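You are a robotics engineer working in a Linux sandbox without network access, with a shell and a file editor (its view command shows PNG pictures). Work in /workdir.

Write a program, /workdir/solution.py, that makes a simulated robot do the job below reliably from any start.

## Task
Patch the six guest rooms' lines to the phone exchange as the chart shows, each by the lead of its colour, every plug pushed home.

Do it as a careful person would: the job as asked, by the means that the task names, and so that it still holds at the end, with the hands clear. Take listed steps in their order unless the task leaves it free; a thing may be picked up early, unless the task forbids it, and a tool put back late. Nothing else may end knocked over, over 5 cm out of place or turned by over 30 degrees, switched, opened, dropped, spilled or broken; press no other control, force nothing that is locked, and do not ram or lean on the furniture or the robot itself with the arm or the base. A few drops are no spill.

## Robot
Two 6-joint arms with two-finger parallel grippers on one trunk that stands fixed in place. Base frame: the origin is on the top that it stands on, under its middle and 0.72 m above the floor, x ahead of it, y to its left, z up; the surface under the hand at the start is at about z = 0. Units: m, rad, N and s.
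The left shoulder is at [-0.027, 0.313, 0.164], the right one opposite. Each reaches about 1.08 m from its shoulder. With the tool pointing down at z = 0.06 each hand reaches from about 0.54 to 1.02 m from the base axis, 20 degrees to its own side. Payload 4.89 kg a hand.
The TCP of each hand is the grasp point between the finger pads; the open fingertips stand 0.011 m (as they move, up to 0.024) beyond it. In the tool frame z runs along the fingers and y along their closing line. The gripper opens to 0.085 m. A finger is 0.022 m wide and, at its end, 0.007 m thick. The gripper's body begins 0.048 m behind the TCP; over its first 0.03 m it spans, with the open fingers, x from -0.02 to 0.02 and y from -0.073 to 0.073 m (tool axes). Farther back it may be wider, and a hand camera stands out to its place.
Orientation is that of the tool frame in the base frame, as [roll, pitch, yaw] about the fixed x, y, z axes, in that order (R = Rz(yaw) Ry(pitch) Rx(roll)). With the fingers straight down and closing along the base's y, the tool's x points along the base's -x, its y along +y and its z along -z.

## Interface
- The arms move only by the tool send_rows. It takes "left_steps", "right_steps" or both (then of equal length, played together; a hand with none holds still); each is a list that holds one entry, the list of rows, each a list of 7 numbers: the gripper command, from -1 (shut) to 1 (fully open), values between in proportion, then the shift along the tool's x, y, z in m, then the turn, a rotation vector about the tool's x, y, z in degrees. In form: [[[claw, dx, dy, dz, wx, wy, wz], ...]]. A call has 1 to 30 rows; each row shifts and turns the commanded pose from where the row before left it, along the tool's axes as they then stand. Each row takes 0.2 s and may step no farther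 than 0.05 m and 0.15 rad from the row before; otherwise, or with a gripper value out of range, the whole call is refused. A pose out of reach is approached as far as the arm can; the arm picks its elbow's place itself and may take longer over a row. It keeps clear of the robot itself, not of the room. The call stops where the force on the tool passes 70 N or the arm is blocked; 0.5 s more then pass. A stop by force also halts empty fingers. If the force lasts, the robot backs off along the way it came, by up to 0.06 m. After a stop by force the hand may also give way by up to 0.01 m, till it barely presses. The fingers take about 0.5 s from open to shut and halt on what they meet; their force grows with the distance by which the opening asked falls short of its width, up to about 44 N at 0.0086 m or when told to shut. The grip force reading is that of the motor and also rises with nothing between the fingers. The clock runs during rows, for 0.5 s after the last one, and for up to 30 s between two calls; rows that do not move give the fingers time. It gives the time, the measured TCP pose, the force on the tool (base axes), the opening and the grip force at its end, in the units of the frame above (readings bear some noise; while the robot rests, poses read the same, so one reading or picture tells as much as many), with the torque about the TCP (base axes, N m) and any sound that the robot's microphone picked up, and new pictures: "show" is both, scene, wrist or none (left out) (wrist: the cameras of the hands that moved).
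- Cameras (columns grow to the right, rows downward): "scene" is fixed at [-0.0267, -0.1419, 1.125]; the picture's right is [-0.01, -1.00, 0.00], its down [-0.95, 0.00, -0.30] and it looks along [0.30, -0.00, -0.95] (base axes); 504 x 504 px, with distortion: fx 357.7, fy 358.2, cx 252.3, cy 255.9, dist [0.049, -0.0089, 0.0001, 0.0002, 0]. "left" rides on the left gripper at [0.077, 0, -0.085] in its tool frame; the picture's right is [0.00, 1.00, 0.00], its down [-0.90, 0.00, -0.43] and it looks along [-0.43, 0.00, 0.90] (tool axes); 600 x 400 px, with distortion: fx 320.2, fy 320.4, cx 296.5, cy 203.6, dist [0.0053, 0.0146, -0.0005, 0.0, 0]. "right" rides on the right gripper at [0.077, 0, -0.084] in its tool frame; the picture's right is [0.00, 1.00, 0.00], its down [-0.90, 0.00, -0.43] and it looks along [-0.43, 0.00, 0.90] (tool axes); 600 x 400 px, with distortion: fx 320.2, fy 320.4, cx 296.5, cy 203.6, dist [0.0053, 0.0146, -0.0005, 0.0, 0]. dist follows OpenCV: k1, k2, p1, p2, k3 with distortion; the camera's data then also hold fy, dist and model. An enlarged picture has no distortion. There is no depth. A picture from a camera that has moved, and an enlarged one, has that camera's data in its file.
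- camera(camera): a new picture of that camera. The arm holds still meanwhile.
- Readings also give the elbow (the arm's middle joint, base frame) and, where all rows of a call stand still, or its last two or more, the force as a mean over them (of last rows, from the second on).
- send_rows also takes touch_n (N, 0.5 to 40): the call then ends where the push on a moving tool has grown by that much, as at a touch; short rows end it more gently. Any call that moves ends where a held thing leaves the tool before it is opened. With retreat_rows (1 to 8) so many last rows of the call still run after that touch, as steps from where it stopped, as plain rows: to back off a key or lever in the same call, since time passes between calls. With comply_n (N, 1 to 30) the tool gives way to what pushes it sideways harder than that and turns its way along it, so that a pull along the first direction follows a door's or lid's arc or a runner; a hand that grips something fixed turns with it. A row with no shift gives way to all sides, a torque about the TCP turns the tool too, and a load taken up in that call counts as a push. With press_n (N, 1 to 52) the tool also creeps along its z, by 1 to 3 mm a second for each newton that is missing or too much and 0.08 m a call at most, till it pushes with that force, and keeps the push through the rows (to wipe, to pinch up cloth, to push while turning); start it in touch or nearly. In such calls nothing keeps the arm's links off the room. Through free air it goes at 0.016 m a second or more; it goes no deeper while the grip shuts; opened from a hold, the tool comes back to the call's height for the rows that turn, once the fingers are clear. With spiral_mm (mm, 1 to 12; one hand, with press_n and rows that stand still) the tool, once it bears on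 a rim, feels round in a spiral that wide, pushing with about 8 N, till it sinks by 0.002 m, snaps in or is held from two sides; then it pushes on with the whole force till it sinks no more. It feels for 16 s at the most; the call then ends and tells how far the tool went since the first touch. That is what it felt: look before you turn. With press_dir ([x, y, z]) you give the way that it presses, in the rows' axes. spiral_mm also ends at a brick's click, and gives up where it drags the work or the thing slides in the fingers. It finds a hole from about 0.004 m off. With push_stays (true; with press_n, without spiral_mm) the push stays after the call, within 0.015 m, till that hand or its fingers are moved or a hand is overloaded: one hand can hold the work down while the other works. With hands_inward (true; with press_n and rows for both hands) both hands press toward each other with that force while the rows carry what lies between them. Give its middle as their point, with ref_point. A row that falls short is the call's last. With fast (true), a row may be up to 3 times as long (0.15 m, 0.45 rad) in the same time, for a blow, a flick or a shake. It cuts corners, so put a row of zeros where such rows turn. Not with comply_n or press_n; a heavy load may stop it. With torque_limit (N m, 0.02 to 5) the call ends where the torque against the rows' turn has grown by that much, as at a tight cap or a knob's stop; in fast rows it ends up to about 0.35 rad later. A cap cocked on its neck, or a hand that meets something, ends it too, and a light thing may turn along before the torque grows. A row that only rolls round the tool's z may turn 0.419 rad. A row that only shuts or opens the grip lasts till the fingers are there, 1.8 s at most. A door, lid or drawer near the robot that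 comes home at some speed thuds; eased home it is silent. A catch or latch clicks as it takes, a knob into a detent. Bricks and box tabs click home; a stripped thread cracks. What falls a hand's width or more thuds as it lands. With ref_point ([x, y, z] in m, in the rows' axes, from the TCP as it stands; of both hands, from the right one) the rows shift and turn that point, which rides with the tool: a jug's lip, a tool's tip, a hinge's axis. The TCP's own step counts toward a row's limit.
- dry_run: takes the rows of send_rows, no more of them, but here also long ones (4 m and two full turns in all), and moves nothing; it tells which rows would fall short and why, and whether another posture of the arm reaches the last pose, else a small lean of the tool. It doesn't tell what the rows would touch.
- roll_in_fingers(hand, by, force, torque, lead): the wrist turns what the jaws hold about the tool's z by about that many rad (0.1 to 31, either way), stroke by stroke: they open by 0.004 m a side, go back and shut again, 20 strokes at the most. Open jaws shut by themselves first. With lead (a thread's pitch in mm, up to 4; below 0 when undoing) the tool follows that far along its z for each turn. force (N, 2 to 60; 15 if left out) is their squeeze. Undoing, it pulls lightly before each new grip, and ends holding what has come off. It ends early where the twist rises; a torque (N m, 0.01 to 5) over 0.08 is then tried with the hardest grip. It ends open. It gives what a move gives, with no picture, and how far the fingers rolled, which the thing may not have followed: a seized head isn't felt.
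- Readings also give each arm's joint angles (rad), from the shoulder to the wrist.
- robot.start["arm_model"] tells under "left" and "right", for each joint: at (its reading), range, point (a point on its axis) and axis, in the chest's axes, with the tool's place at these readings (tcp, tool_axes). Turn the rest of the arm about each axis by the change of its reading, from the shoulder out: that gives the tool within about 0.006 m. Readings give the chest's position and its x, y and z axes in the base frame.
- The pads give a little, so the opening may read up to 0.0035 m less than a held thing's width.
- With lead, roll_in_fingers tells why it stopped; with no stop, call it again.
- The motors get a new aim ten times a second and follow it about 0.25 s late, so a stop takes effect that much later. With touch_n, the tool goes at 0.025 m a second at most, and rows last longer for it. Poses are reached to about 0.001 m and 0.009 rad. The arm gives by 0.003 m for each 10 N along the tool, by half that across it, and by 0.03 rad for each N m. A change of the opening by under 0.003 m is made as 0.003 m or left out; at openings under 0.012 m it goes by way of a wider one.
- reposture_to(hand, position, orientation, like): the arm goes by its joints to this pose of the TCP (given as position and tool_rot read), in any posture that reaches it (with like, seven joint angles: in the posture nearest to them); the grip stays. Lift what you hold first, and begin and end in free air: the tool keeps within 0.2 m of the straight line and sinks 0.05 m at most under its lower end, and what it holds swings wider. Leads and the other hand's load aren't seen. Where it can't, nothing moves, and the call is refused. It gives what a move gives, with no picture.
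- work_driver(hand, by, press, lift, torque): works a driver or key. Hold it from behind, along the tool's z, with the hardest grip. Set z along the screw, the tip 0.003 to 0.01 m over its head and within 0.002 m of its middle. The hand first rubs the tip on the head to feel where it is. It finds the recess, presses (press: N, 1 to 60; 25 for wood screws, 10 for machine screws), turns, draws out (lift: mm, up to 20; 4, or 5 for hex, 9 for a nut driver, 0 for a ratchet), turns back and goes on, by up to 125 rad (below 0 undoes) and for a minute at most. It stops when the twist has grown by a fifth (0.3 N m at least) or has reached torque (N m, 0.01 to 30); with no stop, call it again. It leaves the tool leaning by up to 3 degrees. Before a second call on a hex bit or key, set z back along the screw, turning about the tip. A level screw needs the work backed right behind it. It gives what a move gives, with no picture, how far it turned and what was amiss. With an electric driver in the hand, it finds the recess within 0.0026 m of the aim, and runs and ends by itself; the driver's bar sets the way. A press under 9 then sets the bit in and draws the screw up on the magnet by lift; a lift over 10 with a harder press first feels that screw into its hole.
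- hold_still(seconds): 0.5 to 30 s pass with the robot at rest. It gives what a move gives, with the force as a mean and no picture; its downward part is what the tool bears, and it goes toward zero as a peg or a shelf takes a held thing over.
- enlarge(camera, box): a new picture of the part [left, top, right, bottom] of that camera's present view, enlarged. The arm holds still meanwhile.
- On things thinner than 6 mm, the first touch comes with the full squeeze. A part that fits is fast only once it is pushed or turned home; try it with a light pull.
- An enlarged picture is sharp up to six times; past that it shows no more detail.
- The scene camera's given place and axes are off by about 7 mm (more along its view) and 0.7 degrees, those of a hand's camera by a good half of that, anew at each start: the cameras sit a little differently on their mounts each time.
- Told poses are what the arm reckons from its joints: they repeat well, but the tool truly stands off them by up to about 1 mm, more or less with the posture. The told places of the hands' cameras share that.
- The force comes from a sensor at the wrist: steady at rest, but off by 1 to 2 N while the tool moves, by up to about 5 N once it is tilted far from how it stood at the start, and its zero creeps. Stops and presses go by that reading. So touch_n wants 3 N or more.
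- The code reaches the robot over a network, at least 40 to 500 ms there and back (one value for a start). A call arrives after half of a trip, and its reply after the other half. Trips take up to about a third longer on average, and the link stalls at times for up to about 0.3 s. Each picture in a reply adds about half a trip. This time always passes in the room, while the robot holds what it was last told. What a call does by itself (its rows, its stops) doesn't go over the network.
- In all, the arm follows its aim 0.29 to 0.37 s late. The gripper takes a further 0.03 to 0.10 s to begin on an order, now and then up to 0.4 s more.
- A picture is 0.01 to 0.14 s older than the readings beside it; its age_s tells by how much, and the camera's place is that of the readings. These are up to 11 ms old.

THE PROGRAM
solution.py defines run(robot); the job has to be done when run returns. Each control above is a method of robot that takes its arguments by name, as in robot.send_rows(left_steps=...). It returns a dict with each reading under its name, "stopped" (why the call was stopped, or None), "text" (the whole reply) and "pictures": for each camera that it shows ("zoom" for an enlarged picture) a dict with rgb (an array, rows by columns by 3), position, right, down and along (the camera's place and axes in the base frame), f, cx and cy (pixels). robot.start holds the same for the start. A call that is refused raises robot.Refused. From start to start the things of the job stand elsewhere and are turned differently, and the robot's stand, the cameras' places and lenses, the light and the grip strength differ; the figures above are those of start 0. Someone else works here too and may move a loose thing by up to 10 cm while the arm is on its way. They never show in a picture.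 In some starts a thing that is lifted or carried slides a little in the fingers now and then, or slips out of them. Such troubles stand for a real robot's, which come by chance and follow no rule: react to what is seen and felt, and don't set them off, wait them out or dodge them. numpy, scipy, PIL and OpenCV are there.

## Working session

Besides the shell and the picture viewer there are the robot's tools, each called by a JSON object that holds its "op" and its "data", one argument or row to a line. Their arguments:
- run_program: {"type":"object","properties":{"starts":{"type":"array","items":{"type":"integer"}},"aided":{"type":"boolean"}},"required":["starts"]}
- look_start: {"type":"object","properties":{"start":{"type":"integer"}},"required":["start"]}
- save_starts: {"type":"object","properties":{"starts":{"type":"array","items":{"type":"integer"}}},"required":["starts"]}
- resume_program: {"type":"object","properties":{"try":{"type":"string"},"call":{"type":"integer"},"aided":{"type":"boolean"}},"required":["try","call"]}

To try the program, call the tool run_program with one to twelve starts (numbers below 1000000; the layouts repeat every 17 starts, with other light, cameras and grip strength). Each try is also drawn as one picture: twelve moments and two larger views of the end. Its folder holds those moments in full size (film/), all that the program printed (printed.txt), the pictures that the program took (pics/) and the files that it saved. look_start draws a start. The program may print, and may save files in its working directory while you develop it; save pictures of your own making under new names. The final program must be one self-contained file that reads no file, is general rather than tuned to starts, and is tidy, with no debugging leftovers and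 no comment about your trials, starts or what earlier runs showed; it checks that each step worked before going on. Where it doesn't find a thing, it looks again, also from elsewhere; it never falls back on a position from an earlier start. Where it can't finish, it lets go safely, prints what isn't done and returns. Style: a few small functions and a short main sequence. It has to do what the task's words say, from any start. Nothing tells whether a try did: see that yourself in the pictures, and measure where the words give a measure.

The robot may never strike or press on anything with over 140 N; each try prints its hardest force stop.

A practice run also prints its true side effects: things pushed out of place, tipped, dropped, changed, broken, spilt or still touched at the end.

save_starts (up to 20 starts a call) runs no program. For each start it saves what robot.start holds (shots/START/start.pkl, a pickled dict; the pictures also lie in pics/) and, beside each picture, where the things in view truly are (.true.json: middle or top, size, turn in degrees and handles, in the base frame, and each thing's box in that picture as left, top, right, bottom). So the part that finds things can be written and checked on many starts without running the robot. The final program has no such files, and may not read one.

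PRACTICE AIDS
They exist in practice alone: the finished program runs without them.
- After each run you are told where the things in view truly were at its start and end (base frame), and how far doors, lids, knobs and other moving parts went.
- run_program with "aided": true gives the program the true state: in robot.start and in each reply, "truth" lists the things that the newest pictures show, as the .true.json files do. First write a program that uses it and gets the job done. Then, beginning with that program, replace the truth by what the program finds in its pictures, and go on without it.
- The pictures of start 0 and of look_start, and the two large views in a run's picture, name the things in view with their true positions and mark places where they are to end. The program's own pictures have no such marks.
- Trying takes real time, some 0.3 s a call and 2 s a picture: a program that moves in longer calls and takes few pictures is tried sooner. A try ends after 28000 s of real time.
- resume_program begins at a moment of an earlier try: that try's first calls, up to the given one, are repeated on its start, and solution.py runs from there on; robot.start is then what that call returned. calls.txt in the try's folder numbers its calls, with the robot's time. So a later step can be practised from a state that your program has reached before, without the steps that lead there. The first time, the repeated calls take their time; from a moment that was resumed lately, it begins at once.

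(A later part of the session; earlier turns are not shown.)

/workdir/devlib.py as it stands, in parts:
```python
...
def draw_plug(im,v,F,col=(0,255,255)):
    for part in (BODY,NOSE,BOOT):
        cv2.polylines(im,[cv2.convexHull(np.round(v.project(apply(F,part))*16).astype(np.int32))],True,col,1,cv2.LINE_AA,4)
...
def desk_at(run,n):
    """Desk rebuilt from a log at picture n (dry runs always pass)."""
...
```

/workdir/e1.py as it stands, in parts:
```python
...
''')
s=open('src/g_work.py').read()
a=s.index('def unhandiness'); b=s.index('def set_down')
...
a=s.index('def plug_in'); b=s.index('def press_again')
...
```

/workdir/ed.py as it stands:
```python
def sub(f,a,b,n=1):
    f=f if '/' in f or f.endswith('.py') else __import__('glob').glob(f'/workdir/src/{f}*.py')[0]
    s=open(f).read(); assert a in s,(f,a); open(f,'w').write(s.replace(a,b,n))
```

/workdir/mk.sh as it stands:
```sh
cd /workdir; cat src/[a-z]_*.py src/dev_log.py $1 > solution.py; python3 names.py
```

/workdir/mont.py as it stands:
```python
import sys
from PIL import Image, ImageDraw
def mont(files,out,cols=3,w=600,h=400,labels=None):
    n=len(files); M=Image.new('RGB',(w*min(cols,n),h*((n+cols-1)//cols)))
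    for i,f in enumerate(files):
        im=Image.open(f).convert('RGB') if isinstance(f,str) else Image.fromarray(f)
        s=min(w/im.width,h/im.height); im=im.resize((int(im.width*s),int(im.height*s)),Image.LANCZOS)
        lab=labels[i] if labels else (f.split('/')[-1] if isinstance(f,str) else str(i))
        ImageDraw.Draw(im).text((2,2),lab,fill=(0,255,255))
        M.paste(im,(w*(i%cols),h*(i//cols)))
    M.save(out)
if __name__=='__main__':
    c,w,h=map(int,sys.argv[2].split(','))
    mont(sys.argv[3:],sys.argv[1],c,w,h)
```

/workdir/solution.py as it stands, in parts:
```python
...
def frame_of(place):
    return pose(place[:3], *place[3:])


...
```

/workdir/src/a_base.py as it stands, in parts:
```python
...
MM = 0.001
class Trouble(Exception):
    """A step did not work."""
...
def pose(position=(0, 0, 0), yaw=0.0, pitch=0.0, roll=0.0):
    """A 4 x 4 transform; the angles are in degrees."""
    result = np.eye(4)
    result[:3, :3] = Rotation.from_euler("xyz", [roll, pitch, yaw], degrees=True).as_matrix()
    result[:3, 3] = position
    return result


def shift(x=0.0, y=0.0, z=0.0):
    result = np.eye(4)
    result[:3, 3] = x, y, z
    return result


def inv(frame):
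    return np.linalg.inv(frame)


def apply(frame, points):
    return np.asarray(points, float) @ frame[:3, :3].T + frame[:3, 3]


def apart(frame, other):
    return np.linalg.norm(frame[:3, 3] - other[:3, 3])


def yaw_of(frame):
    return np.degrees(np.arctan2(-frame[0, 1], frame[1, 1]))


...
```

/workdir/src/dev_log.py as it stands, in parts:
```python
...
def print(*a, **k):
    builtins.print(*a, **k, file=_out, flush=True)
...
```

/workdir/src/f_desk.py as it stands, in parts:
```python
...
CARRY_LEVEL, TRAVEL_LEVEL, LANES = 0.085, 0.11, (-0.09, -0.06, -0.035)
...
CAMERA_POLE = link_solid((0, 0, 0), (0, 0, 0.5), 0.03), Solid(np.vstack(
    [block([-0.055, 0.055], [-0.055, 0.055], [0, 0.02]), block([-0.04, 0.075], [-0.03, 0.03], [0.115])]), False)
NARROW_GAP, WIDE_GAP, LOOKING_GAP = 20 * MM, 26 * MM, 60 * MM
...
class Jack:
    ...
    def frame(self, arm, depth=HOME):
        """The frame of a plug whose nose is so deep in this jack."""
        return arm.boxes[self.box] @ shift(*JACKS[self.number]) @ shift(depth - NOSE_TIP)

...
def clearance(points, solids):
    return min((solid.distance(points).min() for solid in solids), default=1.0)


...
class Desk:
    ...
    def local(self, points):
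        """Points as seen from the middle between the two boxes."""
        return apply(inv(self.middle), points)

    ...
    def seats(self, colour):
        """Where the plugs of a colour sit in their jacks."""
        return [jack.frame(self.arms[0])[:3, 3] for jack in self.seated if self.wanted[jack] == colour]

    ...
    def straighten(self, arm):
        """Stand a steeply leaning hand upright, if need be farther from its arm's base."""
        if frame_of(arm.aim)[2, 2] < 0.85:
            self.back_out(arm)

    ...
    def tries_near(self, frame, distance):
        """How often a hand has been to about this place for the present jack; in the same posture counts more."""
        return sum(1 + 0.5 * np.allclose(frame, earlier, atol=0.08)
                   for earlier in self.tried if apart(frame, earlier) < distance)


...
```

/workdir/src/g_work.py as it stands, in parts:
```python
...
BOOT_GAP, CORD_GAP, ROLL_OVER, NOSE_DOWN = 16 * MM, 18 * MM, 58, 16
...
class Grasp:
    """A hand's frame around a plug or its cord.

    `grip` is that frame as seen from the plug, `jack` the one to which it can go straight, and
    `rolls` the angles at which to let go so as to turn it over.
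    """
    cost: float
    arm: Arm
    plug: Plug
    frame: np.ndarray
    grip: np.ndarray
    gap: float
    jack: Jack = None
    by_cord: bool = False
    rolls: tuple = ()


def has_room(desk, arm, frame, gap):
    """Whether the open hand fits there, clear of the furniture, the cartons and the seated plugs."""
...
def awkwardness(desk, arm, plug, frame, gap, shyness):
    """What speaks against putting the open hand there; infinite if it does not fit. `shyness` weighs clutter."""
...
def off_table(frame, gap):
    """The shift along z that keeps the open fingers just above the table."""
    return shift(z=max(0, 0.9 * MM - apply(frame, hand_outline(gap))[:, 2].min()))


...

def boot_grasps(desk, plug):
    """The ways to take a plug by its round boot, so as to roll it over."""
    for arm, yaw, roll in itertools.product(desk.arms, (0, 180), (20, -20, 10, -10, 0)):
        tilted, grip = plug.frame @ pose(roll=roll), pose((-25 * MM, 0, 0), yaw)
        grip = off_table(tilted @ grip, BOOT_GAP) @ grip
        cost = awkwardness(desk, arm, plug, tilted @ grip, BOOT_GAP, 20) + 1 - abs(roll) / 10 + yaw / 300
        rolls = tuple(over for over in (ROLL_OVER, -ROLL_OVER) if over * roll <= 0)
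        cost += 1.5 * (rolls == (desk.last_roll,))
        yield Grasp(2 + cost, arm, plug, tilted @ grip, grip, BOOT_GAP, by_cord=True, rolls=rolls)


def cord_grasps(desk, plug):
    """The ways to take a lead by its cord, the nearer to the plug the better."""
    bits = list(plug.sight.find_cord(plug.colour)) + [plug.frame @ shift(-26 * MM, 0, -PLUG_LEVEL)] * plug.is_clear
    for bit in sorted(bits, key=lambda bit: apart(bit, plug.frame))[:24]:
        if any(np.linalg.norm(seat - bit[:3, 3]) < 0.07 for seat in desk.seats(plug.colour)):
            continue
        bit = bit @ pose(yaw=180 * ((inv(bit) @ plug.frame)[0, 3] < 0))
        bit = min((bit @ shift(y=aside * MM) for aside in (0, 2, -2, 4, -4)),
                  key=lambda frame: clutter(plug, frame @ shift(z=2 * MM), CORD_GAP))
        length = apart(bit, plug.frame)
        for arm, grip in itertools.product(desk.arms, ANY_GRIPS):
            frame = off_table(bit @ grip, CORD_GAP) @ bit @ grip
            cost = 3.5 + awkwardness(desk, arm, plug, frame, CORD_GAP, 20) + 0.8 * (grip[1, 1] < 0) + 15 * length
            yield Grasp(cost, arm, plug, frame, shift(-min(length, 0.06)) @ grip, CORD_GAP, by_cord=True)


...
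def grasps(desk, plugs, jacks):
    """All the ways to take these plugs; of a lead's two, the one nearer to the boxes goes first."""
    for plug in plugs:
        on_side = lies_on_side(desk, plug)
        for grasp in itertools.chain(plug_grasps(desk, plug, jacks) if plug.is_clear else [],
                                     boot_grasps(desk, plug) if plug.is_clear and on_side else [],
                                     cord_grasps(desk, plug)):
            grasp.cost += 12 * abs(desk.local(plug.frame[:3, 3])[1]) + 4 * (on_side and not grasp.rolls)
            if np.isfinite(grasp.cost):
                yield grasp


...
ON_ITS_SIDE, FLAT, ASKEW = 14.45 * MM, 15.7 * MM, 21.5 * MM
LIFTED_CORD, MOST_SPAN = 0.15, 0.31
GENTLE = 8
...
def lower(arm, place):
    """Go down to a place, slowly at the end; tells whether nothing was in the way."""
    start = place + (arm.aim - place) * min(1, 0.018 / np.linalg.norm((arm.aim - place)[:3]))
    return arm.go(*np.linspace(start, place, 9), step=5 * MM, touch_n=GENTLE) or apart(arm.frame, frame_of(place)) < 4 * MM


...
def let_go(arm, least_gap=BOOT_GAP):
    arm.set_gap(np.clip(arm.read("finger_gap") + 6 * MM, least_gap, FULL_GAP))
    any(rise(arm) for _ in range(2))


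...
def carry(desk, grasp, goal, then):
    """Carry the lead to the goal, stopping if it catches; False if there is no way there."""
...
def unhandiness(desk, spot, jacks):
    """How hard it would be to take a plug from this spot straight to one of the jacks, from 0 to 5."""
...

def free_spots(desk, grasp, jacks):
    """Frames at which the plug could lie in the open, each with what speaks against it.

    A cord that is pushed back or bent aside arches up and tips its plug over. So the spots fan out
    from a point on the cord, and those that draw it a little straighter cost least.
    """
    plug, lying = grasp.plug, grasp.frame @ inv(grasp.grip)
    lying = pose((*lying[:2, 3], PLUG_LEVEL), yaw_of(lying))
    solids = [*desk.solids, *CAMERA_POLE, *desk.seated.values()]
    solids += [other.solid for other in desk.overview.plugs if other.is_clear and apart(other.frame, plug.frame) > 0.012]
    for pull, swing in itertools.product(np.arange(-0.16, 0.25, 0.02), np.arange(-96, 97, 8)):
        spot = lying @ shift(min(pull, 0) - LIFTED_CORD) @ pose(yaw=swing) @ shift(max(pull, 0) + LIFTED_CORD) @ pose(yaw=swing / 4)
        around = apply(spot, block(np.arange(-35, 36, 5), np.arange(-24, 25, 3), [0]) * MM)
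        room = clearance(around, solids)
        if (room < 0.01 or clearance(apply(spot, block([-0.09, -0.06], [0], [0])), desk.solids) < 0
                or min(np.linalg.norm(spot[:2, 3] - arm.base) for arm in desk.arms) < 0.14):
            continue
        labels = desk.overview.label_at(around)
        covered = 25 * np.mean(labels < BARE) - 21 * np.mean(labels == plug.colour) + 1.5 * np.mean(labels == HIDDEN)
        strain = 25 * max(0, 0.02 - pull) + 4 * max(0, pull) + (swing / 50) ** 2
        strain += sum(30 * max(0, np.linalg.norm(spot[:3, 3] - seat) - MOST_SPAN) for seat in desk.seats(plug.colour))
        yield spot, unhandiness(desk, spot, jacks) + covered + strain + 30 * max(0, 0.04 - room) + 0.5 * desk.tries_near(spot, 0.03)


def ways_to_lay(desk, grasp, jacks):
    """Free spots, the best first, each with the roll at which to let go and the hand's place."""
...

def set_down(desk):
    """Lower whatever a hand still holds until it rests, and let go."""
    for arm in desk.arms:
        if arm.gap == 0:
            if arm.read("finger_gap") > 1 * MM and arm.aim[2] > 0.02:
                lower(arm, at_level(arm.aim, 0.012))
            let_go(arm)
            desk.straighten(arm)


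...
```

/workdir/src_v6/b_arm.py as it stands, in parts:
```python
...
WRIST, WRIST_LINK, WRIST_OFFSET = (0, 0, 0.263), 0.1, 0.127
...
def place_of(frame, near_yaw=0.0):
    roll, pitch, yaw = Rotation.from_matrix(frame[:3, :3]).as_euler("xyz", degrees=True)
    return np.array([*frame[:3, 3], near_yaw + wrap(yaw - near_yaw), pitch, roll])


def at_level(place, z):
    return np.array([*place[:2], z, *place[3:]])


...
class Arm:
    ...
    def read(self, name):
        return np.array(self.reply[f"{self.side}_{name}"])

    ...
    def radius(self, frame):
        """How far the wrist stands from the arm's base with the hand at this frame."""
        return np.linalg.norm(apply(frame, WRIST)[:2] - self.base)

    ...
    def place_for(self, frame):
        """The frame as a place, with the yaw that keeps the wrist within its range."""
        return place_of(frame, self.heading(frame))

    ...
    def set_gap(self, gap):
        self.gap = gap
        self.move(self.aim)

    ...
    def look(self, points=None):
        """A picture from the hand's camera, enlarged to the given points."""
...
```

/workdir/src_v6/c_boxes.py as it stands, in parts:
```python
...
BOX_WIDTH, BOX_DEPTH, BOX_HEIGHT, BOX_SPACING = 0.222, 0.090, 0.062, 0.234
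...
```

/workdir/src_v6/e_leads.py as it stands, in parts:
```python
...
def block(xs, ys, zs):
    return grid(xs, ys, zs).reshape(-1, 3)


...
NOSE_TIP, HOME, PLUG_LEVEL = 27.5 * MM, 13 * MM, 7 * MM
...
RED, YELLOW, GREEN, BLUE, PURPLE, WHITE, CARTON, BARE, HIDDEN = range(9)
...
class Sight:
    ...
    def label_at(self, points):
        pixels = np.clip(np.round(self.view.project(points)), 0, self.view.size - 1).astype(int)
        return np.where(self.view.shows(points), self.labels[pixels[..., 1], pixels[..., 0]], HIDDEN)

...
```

```bash
cd /workdir && cat > e2.py <<'EOF'
from ed import sub
sub('f_',"moved, arm.place_for(pose(moved[:3], moved[3]))]","moved, moved * [1, 1, 1, 1, 0, 0]]")
sub('g_',"if desk.wanted[jack] == colour]\n    while","if desk.wanted[jack] == colour and desk.hands[jack]]\n    while")
sub('g_',"            cost += (awkwardness(desk, arm, plug, frame, gap, 3)","            cost += 9 * bool(jack and desk.no_direct)  # DEV\n            cost += (awkwardness(desk, arm, plug, frame, gap, 3)")
sub('f_',"        self.working = set(self.arms)\n","        self.working = set(self.arms)\n        self.no_direct = False  # DEV\n")
EOF
PYTHONPATH=. python3 e2.py && cat > t18.py <<'EOF'
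from devlib import *
ims=[]
for run,n,c,js in (('021_start22',316,1,[Jack(1,0)]),('021_start27',512,0,[Jack(0,0)]),('021_start30',447,0,[Jack(0,0)]),('021_start11',336,3,[Jack(0,3),Jack(1,2)]),('021_start22',352,1,[Jack(1,0)]),('021_start32',346,4,[Jack(1,3)]),('021_start23',265,4,[Jack(1,3)]),('021_start21',366,4,[Jack(0,5),Jack(1,3)]),('021_start24',496,0,[Jack(0,0)])):
    desk,S,l=desk_at(run,n)
    P=[p for p in S.plugs if p.colour==c and p.is_clear and all(np.linalg.norm(s-p.frame[:3,3])>.04 for s in desk.seats(c))]
    if n in(352,496): desk.on_side=[p.frame for p in P]
    t=time.time(); G=sorted(grasps(desk,P,js),key=lambda g:g.cost); print(run,n,len(G),round(time.time()-t,1))
    if not G: continue
    g=G[0]; print('  ',round(g.cost,2),g.arm.side,g.jack,g.by_cord,g.rolls,desk.local(g.frame[:3,3])*1e3,place_of(g.frame)[3:])
    g.arm.aim=g.arm.place_for(g.frame); t=time.time(); im=S.view.rgb.astype(np.uint8); desk.tried=[g.frame]
    for k,(spot,roll,place) in enumerate(itertools.islice(ways_to_lay(desk,g,js),3)):
        if k==0: print('  lay',round(g.arm.cost,2),roll,desk.local(spot[:3,3])*1e3,round(yaw_of(spot)),round(time.time()-t,2))
        draw_plug(im,S.view,spot,[(0,255,0),(255,255,0),(255,0,0)][k])
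    draw_plug(im,S.view,g.plug.frame); ims.append(im)
mont(ims,'v/a.png',3,560,373,['']*len(ims))
EOF
python3 t18.py
```

```text
021_start22 316 73 0.2
   8.39 left None False () [128.93 367.27   9.76] [19. 38.  0.]
  lay 0.57 0 [172.42 275.78   7.11] -21 0.93
021_start27 512 36 0.3
   5.08 right room 111 False () [   9.3  -260.24    8.24] [-40.34  14.77  10.35]
  lay 0.27 0 [  38.77 -326.93    6.2 ] -53 0.91
021_start30 447 66 0.5
   8.96 right None True () [  12.05 -274.47    5.42] [-16.3  12.    0. ]
  lay 0.56 0 [ 173.03 -285.64    6.8 ] -6 0.9
021_start11 336 568 1.0
   5.6 left exchange C False () [220.23 317.84   6.73] [0. 0. 0.]
  lay 0.48 0 [343.23 318.41   6.72] 0 1.06
021_start22 352 351 0.7
   6.4 left None True (-58,) [-26.44 334.82   8.41] [69.  0. 20.]
  lay 0.24 -58 [  3.42 414.4    7.12] 69 0.76
021_start32 346 48 0.3
   6.97 left None False () [-19.81 249.99   9.78] [51. 38. -0.]
  lay 0.32 0 [ 30.2  312.43   7.15] 51 0.69
021_start23 265 236 0.5
   7.71 right None True () [-47.16 203.65   3.65] [34.84  0.    0.  ]
  lay 1.34 0 [-59.99 269.14   7.22] 65 0.59
021_start21 366 1190 1.5
   6.65 left None True () [-83.44 179.41   3.3 ] [69.1  0.   0. ]
  lay 0.48 0 [-28.64 322.96   6.92] 69 0.69
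021_start24 496 374 0.9
   6.56 left None True (-58,) [ -23.51 -285.91    7.04] [-51.   0.  10.]
  lay 9.26 -58 [-70.96   8.42   7.02] 49 0.94
```

View /workdir/v/a.png

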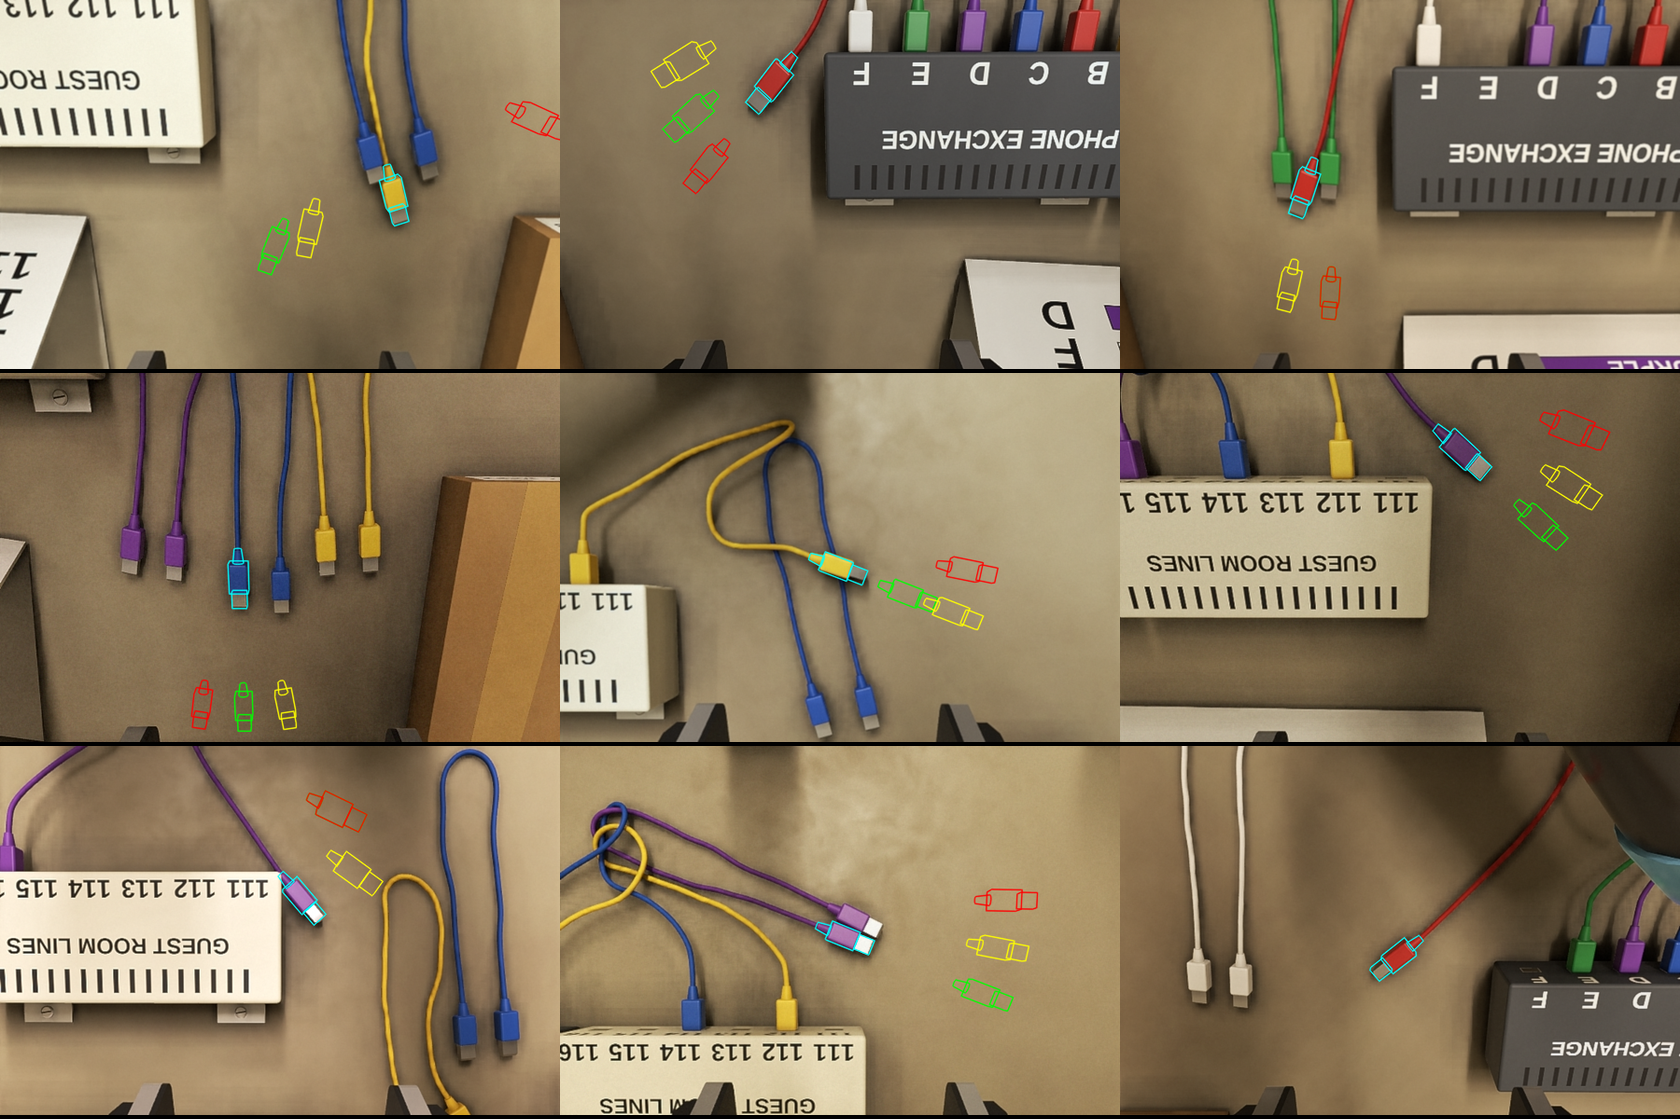

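```bash
cd /workdir && cat > e3.py <<'EOF'
from ed import sub
s=open('src/g_work.py').read()
a=s.index('def boot_grasps'); b=s.index('def cord_grasps')
s=s[:a]+'''def boot_grasps(desk, plug, jacks):
    """The ways to take a plug by its round boot and roll it over, leaning first one way and then the other."""
    spots = free_spots(desk, plug, plug.frame, jacks)[:70]
    for arm, yaw, way, lean in itertools.product(desk.arms, (0, 180), (1, -1), (20, 10, 0)):
        tilted, grip = plug.frame @ pose(roll=-way * lean), pose((-25 * MM, 0, 0), yaw)
        grip = off_table(tilted @ grip, BOOT_GAP) @ grip
        cost = 3 + awkwardness(desk, arm, plug, tilted @ grip, BOOT_GAP, 20) - lean / 10 + yaw / 300
        grasp = Grasp(cost, arm, plug, tilted @ grip, grip, BOOT_GAP, by_cord=True, roll=way * ROLL_OVER)
        if np.isfinite(cost):
            grasp.cost += next(ways_to_lay(desk, grasp, spots), [np.inf])[0] + 1.5 * (grasp.roll == desk.last_roll)
            yield grasp


'''+s[b:]
a=s.index('def free_spots'); b=s.index('def set_down')
s=s[:a]+'''def cord_needed(desk, seat, point):
    """The length of the way from a seated plug to a point, round the corner of the boxes."""
    x, y, _ = desk.local(point)
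    corner = apply(desk.middle, (min(x, -0.05), np.clip(y, -BOX_SPACING, BOX_SPACING), 0))
    return np.linalg.norm((seat - corner)[:2]) + np.linalg.norm((point - corner)[:2])


def free_spots(desk, plug, lying, jacks):
    """Costs and frames of the spots in the open to which a plug could be moved, the best first.

    A cord that is pushed back or bent aside arches up and tips its plug over. So the spots fan out
    from a point on the cord, and those that draw it a little straighter cost least.
    """
    lying, seats, spots = pose((*lying[:2, 3], PLUG_LEVEL), yaw_of(lying)), desk.seats(plug.colour), []
    solids = [*desk.solids, *CAMERA_POLE, *desk.seated.values()]
    solids += [other.solid for other in desk.overview.plugs if other.is_clear and apart(other.frame, plug.frame) > 0.012]
    for pull, swing in itertools.product(np.arange(-0.16, 0.25, 0.02), np.arange(-96, 97, 8)):
        spot = lying @ shift(min(pull, 0) - LIFTED_CORD) @ pose(yaw=swing) @ shift(max(pull, 0) + LIFTED_CORD) @ pose(yaw=swing / 4)
        around = apply(spot, block(np.arange(-35, 36, 5), np.arange(-24, 25, 3), [0]) * MM)
        room = clearance(around, solids)
        if (room < 0.01 or clearance(apply(spot, block([-0.09, -0.06], [0], [0])), desk.solids) < 0
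                or min(np.linalg.norm(spot[:2, 3] - arm.base) for arm in desk.arms) < 0.14):
            continue
        labels = desk.overview.label_at(around)
        covered = 25 * np.mean(labels < BARE) - 21 * np.mean(labels == plug.colour) + 1.5 * np.mean(labels == HIDDEN)
        strain = 25 * max(0, 0.02 - pull) + 4 * max(0, pull) + (swing / 50) ** 2
        strain += sum(40 * max(0, cord_needed(desk, seat, spot[:3, 3]) - FREE_CORD) for seat in seats)
        cost = unhandiness(desk, spot, jacks) + covered + strain + 30 * max(0, 0.04 - room) + 0.5 * desk.tries_near(spot, 0.03)
        spots.append((cost, spot))
    return sorted(spots, key=lambda item: item[0])


def ways_to_lay(desk, grasp, spots):
    """The cost, the spot and the hand's place for each way to lay a plug down, the best first."""
    arm, gap = grasp.arm, BOOT_GAP if grasp.by_cord else WIDE_GAP
    rolls = [(0, grasp.roll)] if grasp.roll else [(0, 0), (0.7, 20), (0.7, -20)]
    options = [(cost + extra, roll, spot) for cost, spot in spots for extra, roll in rolls]
    offered = []
    for cost, roll, spot in sorted(options, key=lambda option: option[0]):
        frame = spot @ pose(pitch=NOSE_DOWN * bool(grasp.roll), roll=roll) @ grasp.grip
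        frame = shift(z=1 * MM) @ off_table(frame, gap) @ frame
        place, spine = arm.place_for(frame), apply(frame, np.linspace((0, 0, 0), WRIST, 5))
        if (arm.radius(frame) > 0.24 and abs(place[3] - arm.place_for(grasp.frame)[3]) < 200
                and cdist(spine[:, :2], [(0, 0), *(each.base for each in desk.arms)]).min() > 0.14
                and not any(roll == other_roll and apart(spot, other) < 0.03 for other, other_roll in offered)
                and all(has_room(desk, arm, frame @ shift(z=back), gap) for back in (0, 0.015))):
            offered.append((spot, roll))
            arm.roll = roll  # DEV
            yield cost, spot, place


def lay_down(desk, grasp, jacks):
    """Lay the plug where it can be taken anew; one that lay on its side is rolled over."""
    arm, spots = grasp.arm, free_spots(desk, grasp.plug, grasp.frame @ inv(grasp.grip), jacks)
    for cost, spot, place in itertools.islice(ways_to_lay(desk, grasp, spots), 25):
        desk.tried.append(spot)
        if carry(desk, grasp, at_level(place, CARRY_LEVEL), [place]):
            print('  lay %.1f' % cost, arm.roll, (desk.local(spot[:3, 3]) * 1e3).round(), round(yaw_of(spot)))  # DEV
            desk.tried.pop()
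            lower(arm, place)
            peek(grasp, spot)  # DEV
            let_go(arm, BOOT_GAP if grasp.by_cord else WIDE_GAP)
            desk.straighten(arm)
            desk.last_seen[grasp.plug.colour] = spot[:3, 3]
            desk.last_roll = grasp.roll or desk.last_roll
            return
    raise Trouble("no free spot is in reach")


'''+s[b:]
s=s.replace("LIFTED_CORD, MOST_SPAN = 0.15, 0.31","LIFTED_CORD, FREE_CORD = 0.15, 0.35")
s=s.replace("    rolls: tuple = ()\n","    roll: float = 0\n").replace("`rolls` the angles at which","`roll` the angle at which").replace("grasp.rolls","grasp.roll")
s=s.replace("boot_grasps(desk, plug) if","boot_grasps(desk, plug, jacks) if")
open('src/g_work.py','w').write(s)
d=open('src/dev_log.py').read()
open('src/dev_log.py','w').write(d+"def peek(grasp, spot): pass\n")
open('src/x_stress.py.txt','w').write('''
CAP = 1000
_rng = np.random.default_rng()
def meddle(desk, plugs, jacks, attempt):
    desk.no_direct = False
    if attempt: return
    r = _rng.random()
    if len(jacks) == 1 and r < 0.6:
        print('  FORCED ROLL'); desk.on_side += [p.frame for p in plugs]; desk.no_direct = True
    elif len(jacks) == 1 or r < 0.15:
        print('  FORCED RELAY'); desk.no_direct = True
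def peek(grasp, spot):
    if not grasp.roll: return
    arm = grasp.arm; box = apply(spot, block([-.06, .05], [-.04, .04], [0, .02]))
    arm.robot.tag = 'p0'; arm.look(box)
    arm.set_gap(BOOT_GAP)
    arm.robot.tag = 'p1'; arm.look(box)
''')
EOF
PYTHONPATH=. python3 e3.py && sed -i 's/g.rolls/g.roll/; s/for k,(spot,roll,place) in enumerate(itertools.islice(ways_to_lay(desk,g,js),3))/for k,(cost,spot,place) in enumerate(itertools.islice(ways_to_lay(desk,g,free_spots(desk,g.plug,g.frame@inv(g.grip),js)),3))/; s/round(g.arm.cost,2),roll/round(cost,2),g.arm.roll/' t18.py && python3 t18.py && sh mk.sh src/x_stress.py.txt
```

```text
021_start22 316 73 0.2
   8.39 left None False 0 [128.93 367.27   9.76] [19. 38.  0.]
  lay 0.57 0 [172.42 275.78   7.11] -21 0.89
021_start27 512 36 0.3
   5.08 right room 111 False 0 [   9.3  -260.24    8.24] [-40.34  14.77  10.35]
  lay 0.27 0 [  38.77 -326.93    6.2 ] -53 0.89
021_start30 447 66 0.4
   8.96 right None True 0 [  12.05 -274.47    5.42] [-16.3  12.    0. ]
  lay 0.85 0 [  19.74 -390.65    6.86] -66 0.87
021_start11 336 568 1.0
   5.6 left exchange C False 0 [220.23 317.84   6.73] [0. 0. 0.]
  lay 0.48 0 [343.23 318.41   6.72] 0 1.04
021_start22 352 350 1.4
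   6.64 left None True -58 [-26.44 334.82   8.41] [69.  0. 20.]
  lay 0.24 -58 [  3.42 414.4    7.12] 69 0.72
021_start32 346 48 0.3
   6.97 left None False 0 [-19.81 249.99   9.78] [51. 38. -0.]
  lay 0.32 0 [ 30.2  312.43   7.15] 51 0.68
021_start23 265 236 0.5
   7.71 right None True 0 [-47.16 203.65   3.65] [34.84  0.    0.  ]
  lay 1.34 0 [-59.99 269.14   7.22] 65 0.55
021_start21 366 1190 1.5
   6.65 left None True 0 [-83.44 179.41   3.3 ] [69.1  0.   0. ]
  lay 0.48 0 [-28.64 322.96   6.92] 69 0.68
021_start24 496 370 2.0
   7.66 right room 111 False 0 [  -9.71 -303.04    7.04] [-51.   0.   0.]
  lay 0.27 0 [  51.29 -332.17    7.04] -41 0.81
```

```bash
cd /workdir && cat > e4.py <<'EOF'
from ed import sub
sub('g_',"        desk.tried.append(spot)\n","")
sub('g_',"            desk.tried.pop()\n","")
sub('g_','''    desk.last_seen[grasp.plug.colour] = arm.frame[:3, 3]
    raise Trouble("the lead caught''','''    desk.last_seen[grasp.plug.colour] = arm.frame[:3, 3]
    desk.tried += [frame_of(place) @ inv(grasp.grip) for place in then]
    raise Trouble("the lead caught''')
EOF
PYTHONPATH=. python3 e4.py && sh mk.sh src/x_stress.py.txt && python3 -c "import ast;ast.parse(open('solution.py').read())" && grep -n "desk.tried" src/g_work.py && df -h /workdir | tail -1
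```

```text
198:    desk.tried.append(grasp.frame)
275:    desk.tried += [frame_of(place) @ inv(grasp.grip) for place in then]
454:    desk.tried, desk.on_side, desk.last_roll = [], [], 0
475:            desk.tried += [plug.frame for plug in plugs]
/dev/vda        252G  2.6G   79G   4% /
```

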